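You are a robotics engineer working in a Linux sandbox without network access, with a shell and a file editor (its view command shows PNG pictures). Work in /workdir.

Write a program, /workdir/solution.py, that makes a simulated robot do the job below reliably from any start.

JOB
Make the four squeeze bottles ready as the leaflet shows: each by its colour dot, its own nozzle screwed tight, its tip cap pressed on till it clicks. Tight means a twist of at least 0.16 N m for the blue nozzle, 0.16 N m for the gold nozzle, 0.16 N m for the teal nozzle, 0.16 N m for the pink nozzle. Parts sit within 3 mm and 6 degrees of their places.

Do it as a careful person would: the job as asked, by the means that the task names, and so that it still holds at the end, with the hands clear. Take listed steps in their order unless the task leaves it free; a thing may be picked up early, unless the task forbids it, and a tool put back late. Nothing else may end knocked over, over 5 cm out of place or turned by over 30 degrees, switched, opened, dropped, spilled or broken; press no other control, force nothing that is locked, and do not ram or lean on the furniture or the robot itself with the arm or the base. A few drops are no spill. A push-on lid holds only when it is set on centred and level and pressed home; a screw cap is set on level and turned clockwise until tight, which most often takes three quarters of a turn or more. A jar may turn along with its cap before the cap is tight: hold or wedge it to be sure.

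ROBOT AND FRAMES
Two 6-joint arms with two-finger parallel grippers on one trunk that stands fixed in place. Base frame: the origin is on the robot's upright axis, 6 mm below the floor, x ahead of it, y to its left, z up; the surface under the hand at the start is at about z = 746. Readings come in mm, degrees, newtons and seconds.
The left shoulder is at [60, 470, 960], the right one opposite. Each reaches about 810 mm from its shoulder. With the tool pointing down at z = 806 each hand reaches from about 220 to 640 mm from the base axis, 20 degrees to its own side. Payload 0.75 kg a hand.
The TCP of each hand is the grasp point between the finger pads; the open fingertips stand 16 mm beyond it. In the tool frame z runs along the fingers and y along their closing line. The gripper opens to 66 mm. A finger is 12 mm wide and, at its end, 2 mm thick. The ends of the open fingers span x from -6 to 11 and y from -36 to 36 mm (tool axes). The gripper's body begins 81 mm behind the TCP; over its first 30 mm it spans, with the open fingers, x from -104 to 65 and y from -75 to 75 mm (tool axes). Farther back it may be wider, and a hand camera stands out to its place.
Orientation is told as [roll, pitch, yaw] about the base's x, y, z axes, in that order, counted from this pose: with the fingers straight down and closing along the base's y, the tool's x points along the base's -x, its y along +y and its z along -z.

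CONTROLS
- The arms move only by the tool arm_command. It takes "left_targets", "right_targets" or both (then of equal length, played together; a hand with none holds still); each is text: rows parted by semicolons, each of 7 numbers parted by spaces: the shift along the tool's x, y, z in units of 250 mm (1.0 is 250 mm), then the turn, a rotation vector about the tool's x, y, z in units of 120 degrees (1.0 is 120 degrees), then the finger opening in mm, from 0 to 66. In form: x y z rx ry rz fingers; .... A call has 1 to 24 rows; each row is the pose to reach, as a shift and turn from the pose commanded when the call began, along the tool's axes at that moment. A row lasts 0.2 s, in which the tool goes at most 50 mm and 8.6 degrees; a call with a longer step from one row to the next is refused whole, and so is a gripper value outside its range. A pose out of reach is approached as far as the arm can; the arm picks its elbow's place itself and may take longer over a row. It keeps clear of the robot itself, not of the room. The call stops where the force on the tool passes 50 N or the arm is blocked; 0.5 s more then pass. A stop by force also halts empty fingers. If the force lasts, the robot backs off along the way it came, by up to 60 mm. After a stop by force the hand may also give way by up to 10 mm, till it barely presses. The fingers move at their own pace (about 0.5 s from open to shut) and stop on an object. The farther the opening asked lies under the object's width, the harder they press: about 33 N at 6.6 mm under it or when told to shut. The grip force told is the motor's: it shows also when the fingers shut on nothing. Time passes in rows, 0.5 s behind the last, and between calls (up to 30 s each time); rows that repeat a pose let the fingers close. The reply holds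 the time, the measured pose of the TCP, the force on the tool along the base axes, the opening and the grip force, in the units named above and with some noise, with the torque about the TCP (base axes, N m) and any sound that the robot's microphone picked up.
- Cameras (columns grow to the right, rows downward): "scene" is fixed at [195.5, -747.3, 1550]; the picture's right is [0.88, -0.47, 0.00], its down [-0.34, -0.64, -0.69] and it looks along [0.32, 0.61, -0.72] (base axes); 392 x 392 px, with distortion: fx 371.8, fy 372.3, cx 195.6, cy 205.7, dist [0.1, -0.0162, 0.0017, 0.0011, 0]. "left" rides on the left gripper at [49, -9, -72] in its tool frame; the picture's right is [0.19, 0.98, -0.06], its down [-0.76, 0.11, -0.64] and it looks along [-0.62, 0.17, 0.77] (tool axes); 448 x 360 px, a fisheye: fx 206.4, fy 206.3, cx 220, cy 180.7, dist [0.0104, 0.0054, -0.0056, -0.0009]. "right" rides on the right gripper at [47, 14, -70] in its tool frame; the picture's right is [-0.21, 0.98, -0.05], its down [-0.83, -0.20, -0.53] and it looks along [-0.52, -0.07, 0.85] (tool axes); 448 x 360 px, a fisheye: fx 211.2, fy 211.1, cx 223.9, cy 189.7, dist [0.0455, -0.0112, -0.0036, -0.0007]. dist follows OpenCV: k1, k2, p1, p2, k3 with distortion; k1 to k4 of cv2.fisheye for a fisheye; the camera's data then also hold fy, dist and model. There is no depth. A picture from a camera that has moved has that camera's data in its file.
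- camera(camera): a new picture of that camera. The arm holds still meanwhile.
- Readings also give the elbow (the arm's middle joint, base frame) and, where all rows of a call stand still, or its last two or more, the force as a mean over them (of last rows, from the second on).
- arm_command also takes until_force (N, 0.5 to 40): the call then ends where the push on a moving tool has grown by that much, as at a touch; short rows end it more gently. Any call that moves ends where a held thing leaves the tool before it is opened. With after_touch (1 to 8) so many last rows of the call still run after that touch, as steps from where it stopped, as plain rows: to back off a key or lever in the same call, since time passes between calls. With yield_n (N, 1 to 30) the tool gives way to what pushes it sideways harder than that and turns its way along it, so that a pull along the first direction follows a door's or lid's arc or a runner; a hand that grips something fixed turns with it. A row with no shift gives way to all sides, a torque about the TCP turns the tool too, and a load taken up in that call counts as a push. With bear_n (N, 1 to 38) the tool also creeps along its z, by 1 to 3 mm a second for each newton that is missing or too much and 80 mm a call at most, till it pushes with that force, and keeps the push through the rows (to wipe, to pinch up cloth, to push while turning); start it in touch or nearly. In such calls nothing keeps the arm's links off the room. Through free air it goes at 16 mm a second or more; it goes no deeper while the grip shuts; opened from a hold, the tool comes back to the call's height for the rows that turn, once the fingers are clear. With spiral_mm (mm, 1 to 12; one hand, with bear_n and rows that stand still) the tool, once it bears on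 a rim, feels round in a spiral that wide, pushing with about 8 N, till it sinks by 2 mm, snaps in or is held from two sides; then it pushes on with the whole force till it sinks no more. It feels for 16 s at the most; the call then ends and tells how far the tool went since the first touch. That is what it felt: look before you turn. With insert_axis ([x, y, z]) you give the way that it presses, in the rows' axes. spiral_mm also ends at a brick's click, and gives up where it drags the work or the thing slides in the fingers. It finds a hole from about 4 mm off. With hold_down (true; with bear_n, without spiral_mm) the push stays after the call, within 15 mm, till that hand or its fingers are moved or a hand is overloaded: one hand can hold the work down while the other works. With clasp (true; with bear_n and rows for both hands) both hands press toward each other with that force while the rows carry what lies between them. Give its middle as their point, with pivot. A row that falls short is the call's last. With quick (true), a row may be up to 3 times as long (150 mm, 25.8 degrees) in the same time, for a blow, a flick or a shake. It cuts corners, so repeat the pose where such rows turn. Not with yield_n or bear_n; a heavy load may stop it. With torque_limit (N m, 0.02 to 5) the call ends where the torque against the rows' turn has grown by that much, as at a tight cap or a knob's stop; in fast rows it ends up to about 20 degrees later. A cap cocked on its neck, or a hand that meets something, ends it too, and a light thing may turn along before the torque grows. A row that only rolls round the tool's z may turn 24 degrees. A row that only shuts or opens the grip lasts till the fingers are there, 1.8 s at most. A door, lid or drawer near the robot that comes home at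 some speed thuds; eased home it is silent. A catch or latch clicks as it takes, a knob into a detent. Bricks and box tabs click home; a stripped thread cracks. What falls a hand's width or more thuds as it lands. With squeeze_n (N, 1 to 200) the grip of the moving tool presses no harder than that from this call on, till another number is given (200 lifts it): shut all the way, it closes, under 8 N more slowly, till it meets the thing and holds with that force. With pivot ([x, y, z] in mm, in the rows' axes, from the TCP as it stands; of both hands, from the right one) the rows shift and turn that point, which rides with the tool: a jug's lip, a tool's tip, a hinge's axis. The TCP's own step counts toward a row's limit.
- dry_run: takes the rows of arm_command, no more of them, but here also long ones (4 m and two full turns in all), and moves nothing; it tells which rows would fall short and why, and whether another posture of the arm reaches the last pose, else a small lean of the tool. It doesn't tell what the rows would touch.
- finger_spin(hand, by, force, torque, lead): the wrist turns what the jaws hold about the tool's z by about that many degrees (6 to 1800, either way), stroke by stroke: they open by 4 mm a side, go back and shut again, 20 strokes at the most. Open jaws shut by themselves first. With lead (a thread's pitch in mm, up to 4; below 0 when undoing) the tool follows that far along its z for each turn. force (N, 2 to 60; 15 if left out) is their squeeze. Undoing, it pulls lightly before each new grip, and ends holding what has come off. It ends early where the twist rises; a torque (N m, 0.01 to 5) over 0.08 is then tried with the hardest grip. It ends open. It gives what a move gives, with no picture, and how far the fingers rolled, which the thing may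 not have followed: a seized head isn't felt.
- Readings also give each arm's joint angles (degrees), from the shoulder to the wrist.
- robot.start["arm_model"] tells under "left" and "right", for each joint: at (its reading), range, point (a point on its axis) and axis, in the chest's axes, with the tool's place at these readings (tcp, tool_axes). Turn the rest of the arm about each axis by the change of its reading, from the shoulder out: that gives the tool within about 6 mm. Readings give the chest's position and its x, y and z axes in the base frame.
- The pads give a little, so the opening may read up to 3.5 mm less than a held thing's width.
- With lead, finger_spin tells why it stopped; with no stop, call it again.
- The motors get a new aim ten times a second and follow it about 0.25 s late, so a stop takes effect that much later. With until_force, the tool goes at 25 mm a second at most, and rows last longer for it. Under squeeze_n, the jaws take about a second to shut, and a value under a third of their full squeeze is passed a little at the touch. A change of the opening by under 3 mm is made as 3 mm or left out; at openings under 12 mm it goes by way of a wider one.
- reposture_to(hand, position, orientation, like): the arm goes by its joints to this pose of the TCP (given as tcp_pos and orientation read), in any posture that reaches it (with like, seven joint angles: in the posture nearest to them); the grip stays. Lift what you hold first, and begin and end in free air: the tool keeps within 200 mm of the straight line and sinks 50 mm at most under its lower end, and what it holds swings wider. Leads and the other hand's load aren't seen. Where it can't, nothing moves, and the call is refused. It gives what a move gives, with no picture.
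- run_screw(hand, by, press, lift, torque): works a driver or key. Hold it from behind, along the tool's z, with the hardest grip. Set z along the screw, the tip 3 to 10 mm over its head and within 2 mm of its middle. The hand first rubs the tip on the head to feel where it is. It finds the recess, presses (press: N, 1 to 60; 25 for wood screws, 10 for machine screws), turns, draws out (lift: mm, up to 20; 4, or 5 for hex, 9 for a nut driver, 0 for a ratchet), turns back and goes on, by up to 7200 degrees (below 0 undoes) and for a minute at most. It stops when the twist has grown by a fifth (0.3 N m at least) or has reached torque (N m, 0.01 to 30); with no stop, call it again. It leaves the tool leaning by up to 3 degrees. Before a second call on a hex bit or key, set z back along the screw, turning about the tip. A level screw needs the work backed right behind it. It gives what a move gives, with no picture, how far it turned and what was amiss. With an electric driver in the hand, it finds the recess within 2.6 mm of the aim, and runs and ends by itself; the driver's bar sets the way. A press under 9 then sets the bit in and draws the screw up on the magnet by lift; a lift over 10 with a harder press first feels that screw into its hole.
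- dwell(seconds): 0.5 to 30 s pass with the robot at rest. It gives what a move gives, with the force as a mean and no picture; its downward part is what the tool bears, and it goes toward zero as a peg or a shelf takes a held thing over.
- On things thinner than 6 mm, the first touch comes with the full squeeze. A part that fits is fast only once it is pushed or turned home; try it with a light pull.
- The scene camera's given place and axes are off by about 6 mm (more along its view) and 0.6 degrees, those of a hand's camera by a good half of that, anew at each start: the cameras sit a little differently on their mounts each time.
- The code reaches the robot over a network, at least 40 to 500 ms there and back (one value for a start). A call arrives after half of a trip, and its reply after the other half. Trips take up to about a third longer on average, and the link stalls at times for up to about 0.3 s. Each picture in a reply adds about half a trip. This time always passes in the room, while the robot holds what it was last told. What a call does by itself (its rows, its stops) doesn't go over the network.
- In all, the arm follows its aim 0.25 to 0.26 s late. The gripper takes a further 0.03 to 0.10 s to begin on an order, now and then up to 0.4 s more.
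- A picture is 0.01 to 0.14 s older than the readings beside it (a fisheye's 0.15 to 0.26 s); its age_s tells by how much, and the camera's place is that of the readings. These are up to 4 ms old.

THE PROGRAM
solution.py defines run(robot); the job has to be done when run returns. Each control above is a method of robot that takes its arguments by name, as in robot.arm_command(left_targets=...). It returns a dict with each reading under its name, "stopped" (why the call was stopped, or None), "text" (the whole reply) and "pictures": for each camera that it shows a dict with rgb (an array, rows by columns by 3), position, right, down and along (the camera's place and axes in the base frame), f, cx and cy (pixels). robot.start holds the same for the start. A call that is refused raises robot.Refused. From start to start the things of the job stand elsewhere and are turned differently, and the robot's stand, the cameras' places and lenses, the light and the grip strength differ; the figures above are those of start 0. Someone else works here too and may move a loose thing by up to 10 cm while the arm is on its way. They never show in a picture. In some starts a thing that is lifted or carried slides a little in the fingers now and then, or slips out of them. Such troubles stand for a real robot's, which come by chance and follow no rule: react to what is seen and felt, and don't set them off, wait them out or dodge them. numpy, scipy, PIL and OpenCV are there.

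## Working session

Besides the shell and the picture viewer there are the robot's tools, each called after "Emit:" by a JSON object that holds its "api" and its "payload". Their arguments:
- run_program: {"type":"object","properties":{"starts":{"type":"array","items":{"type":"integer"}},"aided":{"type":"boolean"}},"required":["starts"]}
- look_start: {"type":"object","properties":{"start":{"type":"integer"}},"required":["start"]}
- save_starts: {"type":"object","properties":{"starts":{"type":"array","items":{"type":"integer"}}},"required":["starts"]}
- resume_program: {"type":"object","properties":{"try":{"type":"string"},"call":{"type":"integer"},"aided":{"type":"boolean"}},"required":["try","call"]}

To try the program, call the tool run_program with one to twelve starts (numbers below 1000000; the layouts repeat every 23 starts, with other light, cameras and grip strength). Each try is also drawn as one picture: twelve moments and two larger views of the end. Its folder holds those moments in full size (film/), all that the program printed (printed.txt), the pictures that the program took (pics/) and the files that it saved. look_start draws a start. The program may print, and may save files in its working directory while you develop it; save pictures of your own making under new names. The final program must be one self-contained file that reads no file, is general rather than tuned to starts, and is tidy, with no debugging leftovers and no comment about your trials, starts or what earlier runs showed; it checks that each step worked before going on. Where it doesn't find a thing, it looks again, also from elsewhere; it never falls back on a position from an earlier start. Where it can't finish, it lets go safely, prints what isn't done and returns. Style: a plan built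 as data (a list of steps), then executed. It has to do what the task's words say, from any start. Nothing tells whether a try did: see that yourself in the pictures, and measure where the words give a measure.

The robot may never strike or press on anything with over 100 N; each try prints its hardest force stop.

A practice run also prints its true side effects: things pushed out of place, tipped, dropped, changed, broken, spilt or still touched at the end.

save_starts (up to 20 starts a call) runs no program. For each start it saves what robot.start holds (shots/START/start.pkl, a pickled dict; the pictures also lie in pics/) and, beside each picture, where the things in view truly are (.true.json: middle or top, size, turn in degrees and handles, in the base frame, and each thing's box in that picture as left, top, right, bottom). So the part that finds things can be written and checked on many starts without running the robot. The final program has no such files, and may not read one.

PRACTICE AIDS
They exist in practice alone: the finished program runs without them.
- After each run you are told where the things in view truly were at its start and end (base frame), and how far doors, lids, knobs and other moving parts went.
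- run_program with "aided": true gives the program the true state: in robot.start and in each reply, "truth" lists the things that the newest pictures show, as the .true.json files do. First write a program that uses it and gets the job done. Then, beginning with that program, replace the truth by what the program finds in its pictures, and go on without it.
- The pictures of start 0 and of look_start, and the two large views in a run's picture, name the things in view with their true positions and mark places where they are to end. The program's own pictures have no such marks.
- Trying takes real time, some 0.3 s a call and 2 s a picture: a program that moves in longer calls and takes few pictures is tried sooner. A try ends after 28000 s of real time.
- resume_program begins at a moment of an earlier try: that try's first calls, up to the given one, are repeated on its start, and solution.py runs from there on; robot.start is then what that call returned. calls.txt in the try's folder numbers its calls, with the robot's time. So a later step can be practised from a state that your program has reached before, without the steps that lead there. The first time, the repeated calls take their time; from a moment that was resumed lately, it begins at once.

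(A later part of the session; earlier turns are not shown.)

```bash
cd /workdir && ls src exp && wc -l src/* && cat build.sh dev.sh && cat src/p1_geometry.py src/p2_kinematics.py
```

```text
exp:
O.pkl
base.py
cfg.py
dev.py
e1.py
e2.py
e3.py
e4.py
ed.py
err_006_start12.pkl
err_006_start20.pkl
err_006_start8.pkl
hook.py
lib.py
m2.py
mt.py
mv.py
pf.py
pv.py
t1.py
t10.py
t11.py
t12.py
t13.py
t14.py
t15.py
t16.py
t17.py
t18.py
t19.py
t2.py
t20.py
t21.py
t22.py
t23.py
t24.py
t25.py
t26.py
t3.py
t4.py
t5.py
t6.py
t7.py
t8.py
t9.py
tr.sh
tt.py
vis.py
x.py
xr.py

src:
p1_geometry.py
p2_kinematics.py
p3_views.py
p4_holder.py
p5_parts.py
p6_arm.py
p7_scene.py
p8_looking.py
p9_planning.py
pa_work.py
pb_plan.py
  122 src/p1_geometry.py
   74 src/p2_kinematics.py
  195 src/p3_views.py
  128 src/p4_holder.py
  278 src/p5_parts.py
  201 src/p6_arm.py
  225 src/p7_scene.py
  191 src/p8_looking.py
  111 src/p9_planning.py
  201 src/pa_work.py
   62 src/pb_plan.py
 1788 total
#!/bin/bash
# build.sh [extra files appended after the program]
cd /workdir; cat src/p*.py "$@" > solution.py; python3 -m py_compile solution.py
#!/bin/bash
# dev.sh [maxfail] [maxtime] [run call]: build with tracing
cd /workdir; echo "MAXFAIL,MAXTIME,FROM=${1:-8},${2:-2400},$( [ -n "$3" ] && echo "('$3',$4)" || echo None)" > exp/cfg.py; ./build.sh exp/dev.py exp/hook.py exp/cfg.py
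"""Readies four squeeze bottles: each into its pocket, nozzle screwed tight, tip cap clicked on.

The hands first calibrate themselves on the holder and survey the table. The job is then a list of
steps; every step looks for its part, carries it (with regrasps or a change of hands where reach or
the part's attitude call for it), fits it and checks the result. Units are mm, degrees and newtons.
"""
import itertools
from dataclasses import dataclass, field
from functools import cached_property

import cv2
import numpy as np
from scipy.linalg import block_diag
from scipy.spatial import ConvexHull
from scipy.spatial.transform import Rotation

HANDS = ("left", "right")
COLOURS = ("pink", "teal", "gold", "blue")
UP = np.array([0.0, 0.0, 1.0])


class Setback(Exception):
    """A step did not work out; it may be tried again."""


# ------------------------------------------------------------------------------------------------
# Geometry. Poses are 4 x 4 matrices; all helpers also take stacks of them.
# ------------------------------------------------------------------------------------------------

def norm(v):
    return np.linalg.norm(v, axis=-1)


def unit(v):
    return v / (norm(v)[..., None] + 1e-12)


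def turn(vector):
    vector = np.asarray(vector, float)
    matrices = Rotation.from_rotvec(vector.reshape(-1, 3), degrees=True).as_matrix()
    return matrices.reshape(vector.shape[:-1] + (3, 3))


def turn_vector(matrix):
    return Rotation.from_matrix(matrix.reshape(-1, 3, 3)).as_rotvec(degrees=True).reshape(matrix.shape[:-1])


def about(axis, angle):
    """The rotation about the axis "x", "y" or "z"."""
    k = "xyz".index(axis)
    i, j = (k + 1) % 3, (k + 2) % 3
    angle = np.radians(angle)
    matrix = np.zeros(np.shape(angle) + (3, 3))
    matrix[..., k, k] = 1
    matrix[..., i, i] = matrix[..., j, j] = np.cos(angle)
    matrix[..., j, i] = np.sin(angle)
    matrix[..., i, j] = -np.sin(angle)
    return matrix


def frame(position=(0, 0, 0), rotation=np.eye(3)):
    position = np.asarray(position, float)
    pose = np.zeros(np.broadcast_shapes(position.shape[:-1], rotation.shape[:-2]) + (4, 4))
    pose[..., :3, :3], pose[..., :3, 3], pose[..., 3, 3] = rotation, position, 1
    return pose


def place(pose):
    return pose[..., :3, 3]


def axes(pose):
    return pose[..., :3, :3]


def inverse(pose):
    back = axes(pose).swapaxes(-1, -2)
    return frame(-(back @ place(pose)[..., None])[..., 0], back)


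def carry(pose, points):
    """Rows of points from the pose's frame into the frame that the pose is given in."""
    return np.asarray(points, float) @ axes(pose).swapaxes(-1, -2) + place(pose)[..., None, :]


def shifted(pose, shift):
    return frame(place(pose) + shift, axes(pose))


def nudged(pose, change):
    """The pose shifted by change[:3] and turned by change[3:] about its own origin."""
    return frame(place(pose) + change[..., :3], turn(change[..., 3:]) @ axes(pose))


def gap(pose, other):
    """The nudge that takes other to pose."""
    return np.concatenate([place(pose) - place(other), turn_vector(axes(pose) @ axes(other).swapaxes(-1, -2))], -1)


def heading(v):
    return np.degrees(np.arctan2(v[..., 1], v[..., 0]))


def lean(pose):
    """The angle between the pose's z axis and straight up."""
    return np.degrees(np.arccos(np.clip(pose[..., 2, 2], -1, 1)))


def wrap(angle, period=360):
    return (angle + period / 2) % period - period / 2


def tool_axes(azimuth, tilt, roll=0):
    """The tool pointing down, rolled about itself, then with its fingers swung towards the azimuth."""
    return about("z", azimuth) @ about("y", np.negative(tilt)) @ about("z", roll) @ about("y", 180)


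def grid(*values):
    """All combinations of the values, one to a row."""
    return np.stack(np.meshgrid(*values, indexing="ij"), -1).reshape(-1, len(values)).astype(float)


# ------------------------------------------------------------------------------------------------
# Kinematics
# ------------------------------------------------------------------------------------------------

UPPER_ARM, FOREARM, HAND_LENGTH, ELBOW_CRANK = 305.85, 300.0, 199.7, 11.23

# What the readings miss, and how large each part is expected to be.
ERROR_SIZES = np.concatenate([
    [0.4, 0.3, 0.4, 1.5, 1.5, 1.5],      # zero of each joint
    [0.3, 0.3, 0.3, 0.4, 0.4, 0.3],      # drift of each joint per radian
    [0.3, 0.3, 0.3, 0.3],                # sag of shoulder, elbow, forearm and wrist
    [3.0, 3.0, 3.0, 0.5, 0.5, 0.5],      # place of the arm on the trunk
    [3.0, 3.0, 4.0, 0.35, 0.35, 0.35],   # place of the camera on the hand
])


class Kinematics:
    """One arm's geometry, with what calibration has learnt about its errors."""

    def __init__(self, shoulder, camera_mount):
        self.shoulder, self.camera_mount = np.array(shoulder, float), camera_mount
        self.errors = np.zeros(len(ERROR_SIZES))

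    def links(self, q):
        """The poses of elbow, wrist and tool."""
        waist = about("z", q[..., 0])
        elbow = self.shoulder + UPPER_ARM * (waist @ about("y", q[..., 1] + ELBOW_CRANK))[..., 2]
        forearm = waist @ about("y", q[..., 1] + q[..., 2])
        wrist = frame(elbow + FOREARM * forearm[..., 2], forearm @ about("z", q[..., 3]))
        tool = axes(wrist) @ about("y", q[..., 4]) @ about("z", q[..., 5])
        return frame(elbow, forearm), wrist, frame(place(wrist) + HAND_LENGTH * tool[..., 2], tool)

    def read_pose(self, q):
        return self.links(q)[2]

    def read_joints(self, pose):
        """The joints at which the robot would read this pose; NaN where it is out of reach."""
        wrist = place(pose) - HAND_LENGTH * pose[..., :3, 2] - self.shoulder
        cosine = (norm(wrist) ** 2 - UPPER_ARM ** 2 - FOREARM ** 2) / (2 * UPPER_ARM * FOREARM)
        bend = np.arccos(np.where(np.abs(cosine) < 1.01, np.clip(cosine, -1, 1), np.nan))
        raised = (np.arctan2(norm(wrist[..., :2]), wrist[..., 2])
                  - np.arctan2(FOREARM * np.sin(bend), UPPER_ARM + FOREARM * np.cos(bend)))
        waist, raised, bend = heading(wrist), np.degrees(raised), np.degrees(bend)
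        rest = (about("z", waist) @ about("y", raised + bend)).swapaxes(-1, -2) @ axes(pose)
        return np.stack([waist, raised - ELBOW_CRANK, bend + ELBOW_CRANK, heading(rest[..., 2]), lean(rest),
                         heading(rest[..., 2, :] * [-1, 1, 1])], -1)

    def loads(self, q):
        """The hand's weight on each joint, about 1 where it has its full leverage."""
        elbow, wrist, tool = self.links(q)
        mass = place(wrist) + 100 * tool[..., :3, 2]
        hinges = [(self.shoulder, UP, 500), (self.shoulder, elbow[..., :3, 1], 500), (place(elbow), elbow[..., :3, 1], 300),
                  *((place(wrist), axis, 100) for axis in (wrist[..., :3, 2], wrist[..., :3, 1], tool[..., :3, 2]))]
        return np.stack([np.cross(mass - at, axis)[..., 2] / lever for at, axis, lever in hinges], -1)

    def true_pose(self, q, errors=None):
        errors = self.errors if errors is None else errors
        loads = self.loads(q)
        q = q + errors[..., 0:6] + errors[..., 6:12] * np.radians(q - [0, 30, 70, 0, 60, 0])
        q[..., 1:5] += errors[..., 12:16] * loads[..., 1:5]
        base = frame(self.shoulder)
        return nudged(base, errors[..., 16:22]) @ inverse(base) @ self.read_pose(q)

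    def true_mount(self, errors=None):
        return nudged(self.camera_mount, (self.errors if errors is None else errors)[..., 22:28])

    def joints_for(self, pose):
        """The joint readings at which the tool truly has this pose."""
        q = self.read_joints(pose)
        for _ in range(2):
            q = self.read_joints(pose @ inverse(self.true_pose(q)) @ self.read_pose(q))
        return q
```

```bash
cd /workdir && cat src/p3_views.py src/p4_holder.py
```

```text
# ------------------------------------------------------------------------------------------------
# Pictures
# ------------------------------------------------------------------------------------------------

# Cross sections of a finger: tool z, its span in x, and its span in y outward from the pad's tip.
FINGER = np.array([[16, -3, 6.5, 0, 1.5], [-30, -22, 16, 3.5, 23], [-42, -29, 26, 4.5, 27], [-76, -27, 22, 6, 28]])
FINGER_LEVELS = (16, 11, 5, -2, -10, -20, -30, -42, -53, -64, -76)


def finger_rings(opening, side, levels):
    """Points round a finger at each of the levels along the tool's z."""
    sections = np.stack([np.interp(levels, FINGER[::-1, 0], column) for column in FINGER[::-1].T], -1)
    return np.array([grid(np.linspace(x0, x1, 4), side * (opening / 2 + np.array([y0, y1])), [z]) for z, x0, x1, y0, y1 in sections])


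def camera_pose(picture):
    rotation = np.array([picture["right"], picture["down"], picture["along"]], float).T
    return frame(picture["position"], turn(turn_vector(rotation)))


def sample(image, pixels, smooth=cv2.INTER_LINEAR):
    pixels = np.asarray(pixels, np.float32)
    if not pixels.size:
        return np.zeros(pixels.shape[:-1] + image.shape[2:], image.dtype)
    flat = pixels.ndim == 2
    values = cv2.remap(image, pixels[None] if flat else pixels, None, smooth)
    return values[0] if flat else values


def fill(mask, pixels, value=1):
    """Paints the convex hull of the pixels."""
    hull = cv2.convexHull(np.clip(pixels, -4000, 4000).astype(np.float32))
    cv2.fillConvexPoly(mask, np.round(hull * 16).astype(np.int32), value, shift=4)


class View:
    """A picture from a hand's fisheye camera, with the state of the hand when it was taken."""

    def __init__(self, picture, kinematics, joints, opening):
        self.kinematics, self.joints, self.opening = kinematics, joints, opening
        self.focal = np.array([picture["f"], picture["fy"]])
        self.centre = np.array([picture["cx"], picture["cy"]])
        self.lens = np.r_[np.asarray(picture["dist"], float)[::-1], 1]
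        self.raw = np.asarray(picture["rgb"], np.uint8)
        self.rgb = cv2.GaussianBlur(self.raw.astype(np.float32), (0, 0), 0.7)
        self.locate()

    def locate(self):
        """Works out where the camera was, and which pixels the fingers and the lens leave free."""
        self.tool = self.kinematics.true_pose(self.joints)
        self.pose = self.tool @ self.kinematics.true_mount()
        hidden = np.zeros(self.raw.shape[:2], np.uint8)
        for side in (-1, 1):
            rings = self.project(carry(self.tool, finger_rings(self.opening, side, FINGER_LEVELS)))
            for pair in zip(rings, rings[1:]):
                fill(hidden, np.vstack(pair))
        self.fingers = hidden
        rows, columns = np.indices(hidden.shape)
        off_axis = np.hypot(columns - self.centre[0], rows - self.centre[1])
        radii = off_axis.astype(int).ravel()
        lit = np.bincount(radii, self.rgb.max(2).ravel() > 25) / np.maximum(np.bincount(radii), 1)
        hidden = hidden | (off_axis > np.flatnonzero(lit > 0.2).max() - 2)
        self.free = 1 - cv2.dilate(hidden, np.ones((5, 5)), borderType=cv2.BORDER_CONSTANT, borderValue=1)

    @cached_property
    def tints(self):
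        """For each colour, how strongly each pixel has it, whatever the light and the colour cast."""
        pixels = self.rgb[::4, ::4][self.free[::4, ::4] > 0]
        brightest = pixels.max(1)
        grey = pixels[(pixels.min(1) > 0.78 * brightest) & (brightest > 70) & (brightest < 245)]
        cast = np.median(grey / grey.mean(1, keepdims=True), 0) if len(grey) > 100 else 1
        r, g, b = cv2.split(self.rgb / np.float32(cast))
        top, low = np.maximum(np.maximum(r, g), b) + 12, np.minimum(np.minimum(r, g), b)
        tints = {"blue": (b - np.maximum(r, g)) / top,
                 "teal": (np.minimum(g, 1.15 * b) - r) / top,
                 "pink": np.minimum(r - g, 3 * (b - g)) / top,
                 "gold": np.minimum(np.minimum(r, g) - b, 4 * g - 1.7 * r) / (g + 12),
                 "white": 0.5 * low / top + low / 300}
        return {name: np.maximum(tint, 0) for name, tint in tints.items()}

    def project(self, points):
        local = (points - place(self.pose)) @ axes(self.pose)
        off = np.hypot(local[..., 0], local[..., 1]) + 1e-9
        angle = np.arctan2(off, local[..., 2])
        bent = angle * np.polyval(self.lens, np.minimum(angle, 1.4) ** 2)
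        return local[..., :2] * (bent / off)[..., None] * self.focal + self.centre

    def rays(self, pixels):
        flat = (np.asarray(pixels, float) - self.centre) / self.focal
        angle = bent = norm(flat)
        for _ in range(6):
            angle = bent / np.polyval(self.lens, np.minimum(angle, 1.4) ** 2)
        return np.concatenate([unit(flat) * np.sin(angle)[..., None], np.cos(angle)[..., None]], -1) @ axes(self.pose).T

    def on_level(self, pixels, height):
        """Where the pixels' rays meet a level plane; very far off for rays that do not."""
        rays = self.rays(pixels)
        return place(self.pose) + rays * ((height - self.pose[2, 3]) / np.minimum(rays[..., 2], -1e-3))[..., None]

    def sees(self, points, mask=None):
        return sample(self.free if mask is None else mask, self.project(points), cv2.INTER_NEAREST) > 0

    def across(self, spot, shift, angle):
        """A spread for fits to this view alone, which hardly tells how far away the spot is."""
        ray = unit(spot - place(self.pose))
        spread = np.diag([shift] * 3 + [angle] * 3).astype(float)
        spread[:3, :3] -= (shift - 0.15) * np.outer(ray, ray)
        return spread

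    def without(self, clouds):
        """The free pixels, less those that the hulls of the point clouds cover."""
        mask = self.free.copy()
        for points in clouds:
            ahead = unit(points - place(self.pose)) @ self.pose[:3, 2] > 0.1
            if ahead.sum() > 2:
                fill(mask, self.project(points[ahead]), 0)
        return mask


@dataclass
class Fit:
    """A shape's pose as fitted to edges."""
    pose: np.ndarray
    information: np.ndarray
    hits: float      # edge points that lie where the shape puts them
    tried: int       # edge points that were in sight

    @property
    def quality(self):
        return self.hits / (self.tried + 4)

    @property
    def sure(self):
        return self.hits > 25 and self.quality > 0.55

    @property
    def refuted(self):
        """Whether the place was well in sight, and the shape is not there."""
        return self.tried > 20 and self.quality < 0.27


def find_edges(shape, pose, view, reach, free, offset):
    """Searches across the shape's outline; gives its points, the edges found, their normals and weights."""
    points, outward, along, kinds = shape.outline(carry(inverse(pose), [place(view.pose)])[0])
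    pixels, outer, onward = view.project(carry(pose, np.stack([points, points + 0.1 * outward, points + 0.1 * along]))) + offset
    normals = unit((onward - pixels)[:, ::-1] * [1, -1])
    normals *= np.sign(np.sum(normals * (outer - pixels), 1))[:, None]
    steps = np.arange(-reach - 2.5, reach + 2.6, 0.5)
    lines = pixels[:, None] + steps[:, None] * normals[:, None]
    clear = sample(free, lines, cv2.INTER_NEAREST) > 0
    middle = len(steps) // 2
    in_sight = clear[:, middle - 2:middle + 3].all(1)
    slope, merit = shape.edge_signal(view, lines, kinds)
    best = 1 + (merit * slope * clear[:, 4:-4])[:, 1:-1].argmax(1)
    rows = np.arange(len(best))
    for _ in range(2):
        best = np.clip(best + np.stack([slope[rows, best + k] for k in (-1, 0, 1)]).argmax(0) - 1, 1, slope.shape[1] - 2)
    before, peak, after = (slope[rows, best + k] for k in (-1, 0, 1))
    across = steps[best + 4] + 0.25 * np.clip((before - after) / np.minimum(before - 2 * peak + after, -1e-6), -2, 2)
    weight = np.clip(peak * merit[rows, best] / 6 - 0.4, 0, 1) * (peak >= np.maximum(before, after))
    return tuple(a[in_sight] for a in (points, pixels + across[:, None] * normals, normals, weight))


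def fit_shape(shape, pose, views, spread, reaches=(4, 3, 2, 1.5), masks=None, expected=None):
    """Moves the shape onto its edges in the views.

    spread holds the directions (columns, as nudges) in which the pose may leave the expected one,
    each as long as is usual; six numbers stand for the base axes.
    """
    spread = np.diag(spread) if np.ndim(spread) == 1 else spread
    prior = np.linalg.inv(spread @ spread.T)
    expected = pose if expected is None else expected
    masks = masks or [view.free for view in views]
    trials = np.vstack([np.zeros(6), 0.01 * np.eye(6)])
    zooms = np.array([view.focal[0] / norm(place(pose) - place(view.pose)) for view in views])     # pixels per mm
    # Views never agree exactly, so each of several may be off by a little in the picture.
    offsets, slack = np.zeros((len(views), 2)), np.repeat(0.4 + 0.5 * zooms, 2) if len(views) > 1 else np.full(2, 1e-3)
    prior = block_diag(prior, np.diag(slack ** -2))
    for reach in reaches:
        edges = [find_edges(shape, pose, view, reach, mask, offset) for view, mask, offset in zip(views, masks, offsets)]
        found = np.concatenate([weight for *_, weight in edges])
        by_offset = block_diag(*(normals for _, _, normals, _ in edges))
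        for tolerance in (reach, reach / 2, reach / 3.5):
            poses = nudged(pose, trials)
            misses = np.hstack([np.sum((view.project(carry(poses, points)) + offset - pixels) * normals, -1)
                                for view, offset, (points, pixels, normals, _) in zip(views, offsets, edges)])
            slopes = np.vstack([(misses[1:] - misses[0]) / 0.01, by_offset.T])
            weight = found / (1 + (misses[0] / tolerance) ** 2) ** 2 / 0.4 ** 2
            information = slopes * weight @ slopes.T
            step = np.linalg.solve(information + prior, slopes * weight @ misses[0] + prior @ np.r_[gap(pose, expected), offsets.ravel()])
            pose, offsets = nudged(pose, -step[:6]), offsets - step[6:].reshape(-1, 2)
    leeway = np.repeat(np.hypot(0.75, 0.35 * zooms), [len(weight) for *_, weight in edges])
    return Fit(pose, information[:6, :6], np.sum(found * np.exp(-(misses[0] / leeway) ** 2)), len(found))


# ------------------------------------------------------------------------------------------------
# The holder, which is also the target that the hands calibrate on
# ------------------------------------------------------------------------------------------------

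USUAL_TABLE, USUAL_SCALE = 742.0, 0.97


class HolderShape:
    """The holder's top face: four square pockets in a row along x, and a colour dot beside each."""

    # How the colour changes on the way out of a pocket.
    BRIGHTER = np.array([0.7, 0.6, 0.4])

    def __init__(self, scale):
        self.scale = scale
        row = 66 * (np.arange(4) - 1.5)
        self.pockets, self.dots = scale * grid(row, [8], [0]), scale * grid(row, [-30], [0])
        self.pocket_half, self.dot_radius, self.depth = 20.65 * scale, 9.5 * scale, 28 * scale
        self.half, self.height = scale * np.array([135, 45, 0]), 40 * scale
        parts = [self._border(centre, np.array([self.pocket_half] * 2 + [0]), 6, 0) for centre in self.pockets]
        parts.append(self._border(np.zeros(3), self.half, 12, 1))
        around = about("z", np.arange(0, 360, 30))
        parts += [(dot + self.dot_radius * around[..., 0], around[..., 0], around[..., 1], np.ones(len(around)))
                  for dot in self.dots]
        self._outline = [np.concatenate(column) for column in zip(*parts)]

    @staticmethod
    def _border(centre, half, count, kind):
        sides = about("z", np.repeat([0, 90, 180, 270], count))
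        steps = np.tile(np.linspace(-0.8, 0.8, count), 4)[:, None]
        return centre + half * (sides[..., 0] + steps * sides[..., 1]), sides[..., 0], sides[..., 1], np.full(4 * count, kind)

    def outline(self, eye):
        return self._outline

    def edge_signal(self, view, lines, kinds):
        colours = sample(view.rgb, lines, cv2.INTER_CUBIC)
        change = colours[:, 5:-3] - colours[:, 3:-5]
        slope = np.where(kinds[:, None] == 0, change @ self.BRIGHTER, norm(change))
        return slope, np.ones_like(slope)


def search_holder(view, shape, height):
    """Finds the holder anywhere in a view, as four dark squares in a row in wood."""
    cell = 3
    xs, ys = np.arange(200, 900, cell), np.arange(-600, 600, cell)
    spots = grid(xs, ys, [height]).reshape(len(xs), len(ys), 3)
    flat, seen = sample(view.rgb, view.project(spots)) + 1, view.sees(spots)
    red = np.log(flat[..., 0] + 10)
    wood = (seen & (flat[..., 0] > 1.2 * flat[..., 2])).astype(np.float32)
    inner = cv2.blur(red, (8, 8))
    around = [np.round(10.5 * about("z", angle)[:2, 0]).astype(int) for angle in range(0, 360, 30)]
    rim = np.sort([np.roll(cv2.blur(red, (2, 2)), step, (0, 1)) for step in around], 0)[2]
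    dark = np.clip(rim - inner, 0, 1) * np.mean([np.roll(wood, step, (0, 1)) for step in around], 0) ** 2 * seen
    dark = cv2.GaussianBlur(dark, (0, 0), 1.5)
    peaks = np.argwhere((dark == cv2.dilate(dark, np.ones((11, 11)))) & (dark > 0.08))
    rows = []
    for a, b in itertools.combinations(peaks, 2):
        if 155 < cell * norm(b - a) < 235:
            values = dark[tuple(np.round(np.linspace(a, b, 7)).astype(int).T)]
            rows.append((values[::2].min() - values[1::2].max(), spots[tuple(a)], spots[tuple(b)]))
    fits = []
    for strength, a, b in sorted(rows, key=lambda row: -row[0])[:2]:
        if strength < 0.05:
            break
        eye = place(view.pose)
        middle = eye + ((a + b) / 2 - eye) * np.ptp(shape.pockets[:, 0]) / norm(b - a)
        for way in (b - a, a - b):
            guess = frame(middle, about("z", heading(way))) @ frame(-shape.pockets.mean(0))
            fits.append(fit_shape(shape, guess, [view], [20, 20, 20, 4, 4, 4], reaches=(4, 4, 3, 2, 1.5)))
    best = max(fits, key=lambda fit: fit.hits, default=None)
    return best if best and best.quality > 0.72 and best.hits > 100 else None


class Calibration:
    """Solves for the holder's pose and size and both arms' errors from all sightings of the holder."""

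    def __init__(self, kinematics):
        self.kinematics, self.sightings = kinematics, []
        self.shape, self.pose = HolderShape(USUAL_SCALE), None

    @property
    def table(self):
        return USUAL_TABLE if self.pose is None else self.pose[2, 3] - self.shape.height

    def add(self, view, fit):
        lever = np.eye(6)
        lever[:3, 3:] = np.radians(np.cross(place(fit.pose) - place(view.pose), np.eye(3)))
        jitter = lever * [0.3, 0.3, 0.3, 0.08, 0.08, 0.08]
        doubt = np.linalg.inv(fit.information + 1e-4 * np.eye(6)) + jitter @ jitter.T
        seen = inverse(view.pose) @ fit.pose
        self.sightings.append((view.kinematics, view.joints, frame(place(seen) / self.shape.scale, axes(seen)),
                               np.linalg.inv(np.linalg.cholesky(doubt))))
        if self.pose is None:
            self.pose = frame(place(fit.pose), about("z", heading(fit.pose[:3, 0])))
        self.solve()

    def _misses(self, unknowns):
        holder = frame(unknowns[:, None, :3], about("z", unknowns[:, None, 3]))
        misses = []
        for kinematics, errors in zip(self.kinematics, np.split(unknowns[:, None, 5:], 2, -1)):
            own = [sighting[1:] for sighting in self.sightings if sighting[0] is kinematics]
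            if own:
                joints, seen, trust = map(np.array, zip(*own))
                errors = errors * ERROR_SIZES
                found = (kinematics.true_pose(joints, errors) @ kinematics.true_mount(errors)
                         @ frame(place(seen) * unknowns[:, None, 4:5] / 100, axes(seen)))
                misses.append((trust @ gap(found, holder)[..., None])[..., 0])
        return np.concatenate(misses, 1)

    def solve(self):
        unknowns = np.concatenate([place(self.pose), [heading(self.pose[:3, 0]), 100 * self.shape.scale],
                                   *(kinematics.errors / ERROR_SIZES for kinematics in self.kinematics)])
        count = len(unknowns)
        usual, pull = np.zeros(count), np.ones(count)
        usual[4], pull[:5] = 100 * USUAL_SCALE, [0, 0, 0, 0, 0.1]
        for _ in range(3):
            misses = self._misses(unknowns + np.vstack([np.zeros(count), 0.01 * np.eye(count)]))
            weight = np.repeat(1 / (1 + (norm(misses[0]) / 6) ** 2), 6)
            misses = misses.reshape(count + 1, -1)
            slopes = (misses[1:] - misses[0]) / 0.01
            unknowns -= np.linalg.solve(slopes * weight @ slopes.T + np.diag(pull),
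                                        slopes * weight @ misses[0] + pull * (unknowns - usual))
        self.pose, self.shape = frame(unknowns[:3], about("z", unknowns[3])), HolderShape(unknowns[4] / 100)
        for kinematics, errors in zip(self.kinematics, np.split(unknowns[5:], 2)):
            kinematics.errors = errors * ERROR_SIZES
```

```bash
cd /workdir && cat src/p5_parts.py src/p6_arm.py
```

```text
# ------------------------------------------------------------------------------------------------
# The loose parts. A part's z axis points up when it is fitted; its origin is the middle of its
# coloured body.
# ------------------------------------------------------------------------------------------------

@dataclass
class Block:
    """A box, with the edges along its z axis rounded, that stands for a thing to keep clear of."""
    pose: np.ndarray
    half: np.ndarray
    rounding: float = 3.0

    def cloud(self, count=2):
        return carry(self.pose, self.half * grid(*[np.linspace(-1, 1, count)] * 3))

    def distance(self, points):
        x, y, end = np.moveaxis(np.abs((points - place(self.pose)) @ axes(self.pose)) - self.half, -1, 0)
        side = np.hypot(np.maximum(x + self.rounding, 0), np.maximum(y + self.rounding, 0)) - self.rounding
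        return np.where((side > 0) & (end > 0), np.hypot(side, end), np.maximum(side, end))


class Piece:
    """A convex piece of one colour."""

    def __init__(self, corners, colour):
        self.corners, self.colour = corners, colour
        self.middle = corners.mean(0)
        self.faces = np.unique(ConvexHull(corners).equations.round(5), axis=0)

    def block(self, pose):
        low, high = self.corners.min(0), self.corners.max(0)
        rounding = (np.sqrt(2) * high[0] - norm(self.corners[:, :2]).max()) / (np.sqrt(2) - 1)
        return Block(pose @ frame((low + high) / 2), (high - low) / 2, rounding)

    def outline(self, eye):
        forward = unit(self.middle - eye)
        across = np.linalg.svd(forward[None])[2][1:]
        offsets = self.corners - eye
        flat = offsets @ across.T / np.maximum(offsets @ forward, 1)[:, None]
        loop = self.corners[cv2.convexHull(flat.astype(np.float32) * 100, returnPoints=False)[:, 0]]
        sides = np.roll(loop, -1, 0) - loop
        lengths = norm(sides @ across.T) + 1e-9
        ends = np.cumsum(lengths)
        marks = np.linspace(0, ends[-1], int(np.clip(ends[-1] / 1.3, 16, 100)), endpoint=False)
        side = np.searchsorted(ends, marks, side="right")
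        points = loop[side] + sides[side] * (1 - (ends[side] - marks) / lengths[side])[:, None]
        return points, unit(points - self.middle), unit(sides[side])

    def met_at(self, eye, points):
        """How far along the way from the eye to each point the piece is met; infinite if it is not."""
        speed = (points - eye) @ self.faces[:, :3].T + 1e-12
        times = -(self.faces[:, :3] @ eye + self.faces[:, 3]) / speed
        enters, leaves = np.where(speed < 0, times, 0).max(1), np.where(speed > 0, times, np.inf).min(1)
        return np.where(enters < leaves, enters, np.inf)


class Solid:
    """A shape made of convex pieces, among other pieces that may hide some of its outline."""

    def __init__(self, pieces, among=()):
        self.pieces, self.among = pieces, list(among)
        self.corners = np.vstack([piece.corners for piece in pieces])

    def outline(self, eye):
        outlines = []
        for index, piece in enumerate(self.pieces):
            points, outward, along = piece.outline(eye)
            shown = np.ones(len(points), bool)
            for other in self.pieces + self.among:
                if other is not piece:
                    met = other.met_at(eye, points + 0.4 * outward)
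                    shown &= met == np.inf if other.colour == piece.colour else met > 1
            outlines.append((points[shown], outward[shown], along[shown], np.full(shown.sum(), index)))
        return [np.concatenate(column) for column in zip(*outlines)]

    def edge_signal(self, view, lines, kinds):
        colours = sample(view.rgb, lines, cv2.INTER_CUBIC)
        tint = np.choose(kinds[:, None], [sample(view.tints[piece.colour], lines) for piece in self.pieces])
        inside, outside = tint[:, :-8], tint[:, 8:]
        shaded = np.array([piece.colour == "white" for piece in self.pieces])[kinds, None] * np.clip((inside - 0.45) * 5, 0, 0.35)
        return norm(colours[:, 5:-3] - colours[:, 3:-5]), np.clip((inside - outside) / 0.2, shaded, 1)


def lathe(profile):
    """The corners of a round piece, from (radius, height) pairs."""
    spokes = about("z", np.arange(0, 360, 11.25))[..., 0]
    return np.vstack([radius * spokes + height * UP for radius, height in profile])


def rounded_box(half, radius):
    ball = unit(grid([0, 1], [0, 1], [0, 1])[1:])
    return np.vstack([signs * (np.array(half) - radius + radius * ball) for signs in grid([-1, 1], [-1, 1], [-1, 1])])


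@dataclass
class Grasp:
    grip: np.ndarray     # the part's pose in the tool's frame
    width: float
    cost: float = 0.0
    fitting_cost: float = 0.0

    @property
    def opening(self):
        return self.width + 14


def across_axis(pitch, height, overreach, spin=0):
    """A grip across a part's axis at that height. At pitch 0 the fingers come from the part's top."""
    return frame([1.7, 0, FINGER[0, 0] - overreach], about("y", 180 + pitch) @ about("z", spin)) @ frame(-height * UP)


class Part:
    """A loose part. The sizes are those of a set whose holder is 280 mm long."""

    NAME = ""
    BODY, WHITE = [], []           # corners of the coloured and of the white pieces
    RESTS = ()                     # the leans at which it can lie on the table
    SPINS = range(0, 360, 10)      # turns about its axis that make no difference
    SEAT = 0.0                     # its height over what it goes on: the holder's top, the bottle, the nozzle
    ENTRY = 0.0                    # how far it sinks from the rim to its seat
    SQUEEZE = 200

    def __init__(self, colour, scale):
        self.colour, self.scale = colour, scale
        self.shape = Solid([Piece(scale * corners, colour) for corners in self.BODY]
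                           + [Piece(scale * corners, "white") for corners in self.WHITE])
        self.body = self.shape.pieces[0].corners
        self.radius = self.body[:, 0].max()
        self.foot, self.top = self.shape.corners[:, 2].min(), self.shape.corners[:, 2].max()
        self.round = len(self.SPINS) > 4
        self.pose = None
        self.seated, self.fast = False, False      # whether it is on its seat; whether tight or clicked there

    def __str__(self):
        return f"{self.colour} {self.NAME}"

    def resting(self, spot, rotation):
        """The pose in which its lowest point is level with the spot."""
        return frame(spot - (rotation[..., 2, :] @ self.shape.corners.T).min(-1)[..., None] * UP, rotation)

    def at_rest(self, pose):
        """The pose with its lean set to that of a rest, if it is close to one."""
        change = min(np.subtract(self.RESTS, lean(pose)), key=abs)
        return nudged(pose, np.r_[0, 0, 0, unit(np.cross(UP, pose[:3, 2])) * change * (abs(change) < 75 / self.radius)])

    def floor(self, pose):
        return carry(pose, self.shape.corners)[:, 2].min()

    def balls(self):
        """Balls (x, y, z, radius) along its axis that cover it."""
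        return grid([0], [0], np.linspace(self.foot + 0.6 * self.radius, self.top - 0.6 * self.radius, 5), [1.3 * self.radius])

    def alike(self, pose):
        """The poses that cannot be told from this one."""
        if self.round:
            pose = frame(place(pose), about("z", heading(pose[:3, 2])) @ about("y", lean(pose)))
        return pose @ frame(rotation=about("z", self.SPINS))

    def nearest_alike(self, pose, other):
        """Of the poses that cannot be told from this one, the one nearest to the other."""
        relative = axes(pose).T @ axes(other)
        spin = np.degrees(np.arctan2(relative[1, 0] - relative[0, 1], relative[0, 0] + relative[1, 1]))
        return pose @ frame(rotation=about("z", spin if self.round else 90 * round(spin / 90)))


PITCHES = np.arange(-140, 141, 10)


class Bottle(Part):
    NAME, RESTS, SPINS = "bottle", (0, 90), range(0, 360, 90)
    SEAT, ENTRY, SQUEEZE = 12.2, 28.0, 18
    BODY = [rounded_box([19.8, 19.8, 40.2], 4.9), lathe([(16, 40.2), (11, 45.4)])]
    WHITE = [lathe([(11.2, 45.4), (11.2, 56.5)])]

    @cached_property
    def grasps(self):
        by_body = [Grasp(across_axis(pitch, 28 * self.scale, 14), 2 * self.radius, abs(pitch) / 40, -min(pitch, 0) / 20)
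                   for pitch in PITCHES]
        by_neck = [Grasp(across_axis(pitch, 51 * self.scale, 5 - abs(pitch) / 25, spin), 22.4 * self.scale, 8 + abs(pitch) / 20, 30)
                   for pitch in (-45, -30, 30, 45, 55, 65) for spin in range(0, 90, 15)]
        return by_body + by_neck


class Nozzle(Part):
    NAME, RESTS = "nozzle", (0, 90, 114)
    SEAT, ENTRY = 57.9, 6.8
    THREAD, LEAD = 6.0, 3.0      # how far it sinks as it is screwed on: in all, and in one turn
    BODY = [lathe([(14.85, -8.2), (14.85, 8.2)])]
    WHITE = [lathe([(9.1, 8.2), (6.2, 22.6)]), lathe([(3.5, 22.6), (3.5, 34.2), (2.7, 35.2)])]

    @cached_property
    def grasps(self):
        by_collar = [Grasp(across_axis(pitch, 0, 7.5), 2 * self.radius, 0, abs(pitch + 15) / 12) for pitch in PITCHES]
        by_edge = [Grasp(frame([1.7, 0, FINGER[0, 0] + 10 * self.scale], about("x", side)), 16.4 * self.scale, 20, np.inf)
                   for side in (-90, 90)]
        return by_collar + by_edge

    @cached_property
    def turning_grasps(self):
        """Grasps so high on the collar that the fingertips stay off the bottle's shoulder."""
        pitches = PITCHES[np.abs(PITCHES) < 85]
        heights = np.abs(about("z", pitches)[:, :2, 0]) @ [6, 8.5] - 3.5
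        return [Grasp(across_axis(pitch, height, 6), 2 * self.radius) for pitch, height in zip(pitches, heights)]


class Cap(Part):
    NAME, RESTS = "tip cap", (0, 90, 180)
    SEAT, ENTRY = 33.0, 12.6
    BODY = [lathe([(6.45, -10.4), (6.45, 7.3), (4.5, 10.4)])]

    @cached_property
    def grasps(self):
        cosine, sine = np.abs(about("z", PITCHES)[:, :2, 0].T)
        overreach = np.where(sine > 0.4, np.minimum((self.radius - 0.8 - 4.8 * cosine) / (sine + 1e-6), 6), 6)
        return [Grasp(across_axis(pitch, 0, over), 2 * self.radius, 6 / over, abs(pitch + 15) / 12)
                for pitch, over in zip(PITCHES, overreach)]


KINDS = (Bottle, Nozzle, Cap)


def patches(view, colour):
    """The hulls of the patches of a colour, at several strengths, each with its middle."""
    tint = view.tints[colour] * view.free
    for level in (0.3, 0.45, 0.6, 0.72) if colour == "gold" else (0.12, 0.3):
        mask = cv2.morphologyEx((tint > level).astype(np.uint8), cv2.MORPH_CLOSE, np.ones((3, 3)))
        for contour in cv2.findContours(mask, cv2.RETR_EXTERNAL, cv2.CHAIN_APPROX_SIMPLE)[0]:
            hull = cv2.convexHull(contour).astype(np.float32)
            moments = cv2.moments(hull)
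            if moments["m00"] > 12:
                yield hull, np.array([moments["m10"], moments["m01"]]) / moments["m00"]


def overlap(hull, pixels):
    """How well the hull of the pixels matches a hull, from 0 to 1."""
    other = cv2.convexHull(pixels.astype(np.float32))
    common = cv2.intersectConvexConvex(hull, other)[0]
    return common / (cv2.contourArea(hull) + cv2.contourArea(other) - common + 1e-6)


def leads(part, views, masks, level, allowed):
    """Where patches of its colour suggest that the part lies: for each such place, its likeliest poses."""
    attitudes = np.vstack([grid(range(0, 360, 15) if rest % 180 else [0] if part.round else range(0, 90, 15), [rest])
                           for rest in part.RESTS])
    poses = part.resting(level * UP, about("z", attitudes[:, 0]) @ about("y", attitudes[:, 1]))
    hints = []
    for view, mask in zip(views, masks):
        for hull, middle in patches(view, part.colour):
            spots = view.on_level(middle, poses[:, 2, 3])
            width = np.sqrt(cv2.contourArea(hull)) * norm(spots[0] - place(view.pose)) / view.focal[0]
            if 0.9 < width / part.radius < 4.5 and mask[int(middle[1]), int(middle[0])] and allowed(spots[0]):
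                merits = np.array([overlap(hull, pixels) for pixels in view.project(carry(frame(spots, axes(poses)), part.body))])
                hints.append((merits, spots, view))
    groups = []
    for merits, spots, view in sorted((hint for hint in hints if hint[0].max() > 0.45), key=lambda hint: -hint[0].max()):
        for centre, group in groups:
            if norm(spots - centre).min() < 10 + part.radius:
                group.setdefault(view, (merits ** 4, spots))
                break
        else:
            groups.append((spots[merits.argmax()], {view: (merits ** 4, spots)}))
    found = []
    for _, group in groups:
        merits, spots = map(np.array, zip(*group.values()))
        spots = np.sum(spots * merits[..., None], 0) / merits.sum(0)[:, None]
        found.append((merits.sum(0).max(), frame(spots, axes(poses))[np.argsort(-merits.sum(0))]))
    return [likely for _, likely in sorted(found, key=lambda lead: -lead[0])]


def distinct(poses, count):
    """The first few poses whose axes point different ways."""
    kept = []
    for pose in poses:
        if all(pose[:3, 2] @ other[:3, 2] < 0.8 for other in kept):
            kept.append(pose)
    return kept[:count]


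# ------------------------------------------------------------------------------------------------
# Moving an arm
# ------------------------------------------------------------------------------------------------

WIDE_OPEN = 66.0
JOINT_LOW = np.array([-110, -60, 30, -168, 12, -168])
JOINT_HIGH = np.array([110, 68, 165, 168, 122, 168])

# Balls (x, y, z, radius; tool axes) that cover the gripper's rail, camera, bracket, motor and wrist.
GRIPPER_BALLS = np.vstack([grid([-15, 5], np.linspace(-65, 65, 10), [-87], [15]),
                           grid([25, 40, 55], [-13, 0, 13], [-83], [14]),
                           grid([-50, -66, -82, -98], [-10, 10], [-112], [19]),
                           grid([-50, -75, -95], [0], [-125], [24]),
                           grid([0], [0], [-125, -150, -175, -200], [40])])


def joint_room(q):
    """How far the joints are inside the range that is used, the bracket clear of the forearm; else negative."""
    forearm = -(about("y", q[..., 4]) @ about("z", q[..., 5]))[..., 2, :]
    bracket = np.degrees(np.arccos(forearm @ [-0.8, 0, 0.59])) - 28
    return np.nan_to_num(np.minimum(np.minimum(q - JOINT_LOW, JOINT_HIGH - q).min(-1), bracket), nan=-999)


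def joint_travel(q, other):
    return norm((q - other) * [1, 1, 0.7, 0.5, 0.5, 0.3])


class Arm:
    """One arm. Each joint lags its aim by a sag and a dead band, which the aims sent make up for."""

    IDLE_BAND = np.array([0.17, 0.36, 0.34, 0.18, 0.21, 0.19])
    LOAD_BAND = np.array([0, 0.8, 0.08, 0, 0, 0])
    LOAD_SAG = np.array([0, 1.42, 0.36, 0.49, 0.13, 0])
    LEARNING_RATE = np.array([0.1, 0.17, 0.08, 0.06, 0.06, 0.06])
    STIFFNESS = np.array([2.0, 4.6, 5.0, 1.0, 1.5, 0.2])     # N m per degree

    def __init__(self, robot, side):
        self.robot, self.side, self.reply = robot, side, robot.start
        shoulder = np.add(robot.start["chest position"], robot.start["arm_model"][side]["point"][1])
        self.picture = robot.start["pictures"][side]
        self.kinematics = Kinematics(shoulder, inverse(self.read_pose) @ camera_pose(self.picture))
        self.outward = np.sign(shoulder[1])
        self.aim = None                        # not known at the start and after a stop
        self.extra_sag, self.extra_band = np.zeros(6), np.zeros(6)
        self.asked_opening, self.sounds = WIDE_OPEN, ""
        self.home = self.kinematics.read_joints(frame([330, shoulder[1], 1020], tool_axes(0, 0)))
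        self.load, self.grip = None, None      # the part in the hand, and its pose in the tool's frame

    def reading(self, name):
        return np.array(self.reply[f"{self.side}_{name}"], float)

    @property
    def read_pose(self):
        rotation = Rotation.from_euler("xyz", self.reading("orientation"), degrees=True).as_matrix()
        return frame(self.reading("tcp_pos"), rotation @ about("y", 180))

    @property
    def joints(self):
        return self.kinematics.read_joints(self.read_pose)

    @property
    def pose(self):
        return self.kinematics.true_pose(self.joints)

    @property
    def opening(self):
        return float(self.reading("grip_width"))

    def height_over(self, target):
        return self.pose[2, 3] - target[2, 3]

    def look(self):
        self.picture = self.robot.camera(camera=self.side)["pictures"][self.side]
        return View(self.picture, self.kinematics, self.joints, self.opening)

    def balls(self, q, opening):
        """Centres and radii of balls that cover fingers, gripper and forearm, for each row of joints."""
        fingers = np.vstack([finger_rings(opening, side, FINGER_LEVELS).reshape(-1, 3) for side in (-1, 1)])
        forearm = carry(self.kinematics.links(q)[1], grid([0], [0], [-40, -80, -120, -160]))
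        centres = np.concatenate([carry(self.kinematics.true_pose(q), np.vstack([fingers, GRIPPER_BALLS[:, :3]])), forearm], 1)
        return centres, np.r_[np.zeros(len(fingers)), GRIPPER_BALLS[:, 3], np.full(4, 36)]

    def facing(self, spot, distance, rotation):
        """The tool pose that has the spot in the open part of the camera's picture."""
        ahead = place(self.kinematics.true_mount()) + np.multiply.outer(distance, [-0.12, 0, 0.99])
        return frame(spot - (rotation @ ahead[..., None])[..., 0], rotation)

    def anchor(self):
        """Gives the arm the aim that keeps it where it is, so that its commanded pose is known."""
        aim = self.aims_for(self.joints, 0)
        pose = self.kinematics.read_pose(aim)
        orientation = Rotation.from_matrix(axes(pose) @ about("y", 180)).as_euler("xyz", degrees=True)
        self.reply = self.robot.reposture_to(hand=self.side, position=place(pose).tolist(), orientation=orientation.tolist(),
                                             like=self.reading("joint angles").tolist())
        self.aim = aim

    def play(self, steps, **options):
        """One call. Any stop but that at an asked torque is a setback."""
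        rows = np.c_[place(steps) / 250, turn_vector(axes(steps)) / 120, np.full(len(steps), self.asked_opening)]
        targets = "; ".join(" ".join(f"{number:.6f}" for number in row) for row in rows)
        self.reply = self.robot.arm_command(**{f"{self.side}_targets": targets}, **options)
        self.sounds += str(self.reply.get("heard") or "")
        if self.reply["stopped"]:
            self.aim = None
            if "torque grew" not in self.reply["stopped"]:
                raise Setback(self.reply["stopped"])

    def between(self, waypoints, shift, angle):
        """Rows of joints from the first waypoint through the others, in which the tool takes steps up to that long."""
        rows = []
        for a, b in zip(waypoints, waypoints[1:]):
            poses = self.kinematics.read_pose(np.linspace(a, b, 21))
            change = gap(poses[1:], poses[:-1])
            rows.append(np.linspace(a, b, int(20 * max(norm(change[:, :3]).max() / shift, norm(change[:, 3:]).max() / angle)) + 2)[1:])
        return np.vstack(rows)

    def send(self, aims, **options):
        if self.aim is None:
            self.anchor()
        aims = self.between([self.aim, *aims], 48, 8.3)
        for batch in np.split(aims, range(24, len(aims), 24)):
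            steps = inverse(self.kinematics.read_pose(self.aim)) @ self.kinematics.read_pose(batch)
            self.aim = batch[-1]
            self.play(steps, **options)
            if self.aim is None:
                break

    def aims_for(self, q, ways):
        """The aims that bring the joints to q, each coming from below (1), from above (-1) or standing there (0)."""
        loads = self.kinematics.loads(q)
        return q + ways * (self.IDLE_BAND + self.LOAD_BAND * np.abs(loads) + self.extra_band) - self.LOAD_SAG * loads - self.extra_sag

    def follow(self, path, free=True, **options):
        """Goes through the rows of joints. A move through free air also updates sag and dead band."""
        path = np.vstack([self.joints, path])
        ways = np.clip(np.diff(path, axis=0) / 0.06, -1, 1)
        aims = self.aims_for(path, np.vstack([0.8 * ways[0], ways]))
        if options:
            self.send(aims[:1])     # a torque is watched about the turn of a call's first row, so the slack is taken up before
        self.send(aims[bool(options):], **options)
        if free:
            miss = self.LEARNING_RATE * np.clip(self.joints - path[-1], -0.6, 0.6)
            self.extra_sag = np.clip(self.extra_sag + miss, -0.5, 0.5)
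            self.extra_band = np.clip(self.extra_band - miss * ways[-1], -0.7 * self.IDLE_BAND, 1.2 * self.IDLE_BAND)

    def swing(self, waypoints):
        """Goes by the joints through the waypoints, slowing down at the end."""
        waypoints = np.vstack([self.joints, *waypoints])
        waypoints = waypoints[np.r_[True, True, joint_travel(waypoints[2:], waypoints[1:-1]) > 0]]
        path = np.vstack([self.joints, self.between(waypoints, *((30, 5) if self.load else (42, 7)))])
        self.follow(np.vstack([path[1:-1], (path[-2] + 2 * path[-1]) / 3, path[-1]]))

    def trace(self, poses, free=True, **options):
        path = self.kinematics.joints_for(poses)
        if joint_room(path).min() < -8 or np.abs(np.diff(np.vstack([self.joints, path]), axis=0)).max() > 60:
            raise Setback(f"the {self.side} arm cannot reach there")
        self.follow(path, free, **options)

    def slide(self, target, step=8.0, free=True):
        """Goes straight to the target."""
        change = gap(target, self.pose)
        count = int(max(norm(change[:3]) / step, norm(change[3:]) / 4)) + 1
        self.trace(nudged(self.pose, np.linspace(0, 1, count + 1)[1:, None] * change), free)

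    def settle(self, target, tolerance=0.9):
        """Homes in on the target."""
        for attempt in range(6):
            change = gap(target, self.pose)
            if norm(change[:3]) < tolerance + 0.15 * attempt and norm(change[3:]) < 1.2:
                return
            self.slide(target)

    def lower(self, target, contact):
        """Goes down on the target in steps, expecting to touch from that height on; gives the height reached."""
        for height in np.unique(np.maximum(contact + np.array([9, 5, 2, -1, -4, -7, -12, -20, -30]), 0))[::-1]:
            self.slide(shifted(target, height * UP), 4, free=height > contact)
            if height < contact and self.height_over(target) > height + 3.3:
                break
        return self.height_over(target)

    def press(self, forces, done):
        """Pushes straight down with one force after the other until done, then eases off; tells whether it is done."""
        line, trim = self.pose, 0
        levers = (self.kinematics.read_pose(self.joints + 0.01 * np.eye(6)) - self.read_pose)[:, 2, 3] / np.radians(10)
        for force in forces:
            if done():
                break
            on_line = self.kinematics.joints_for(shifted(line, self.height_over(line) * UP))
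            trim += 0.7 * (on_line - self.joints)
            self.send([self.aims_for(on_line, -np.clip(levers / 0.03, -1, 1)) + trim - force * levers / self.STIFFNESS] * 2)
        self.ease_off()
        return done()

    def ease_off(self):
        self.send([self.aims_for(self.joints, 0)])

    def set_fingers(self, opening, squeeze=200):
        self.asked_opening = opening
        self.play(frame(np.zeros((2, 3))), squeeze_n=squeeze)
```

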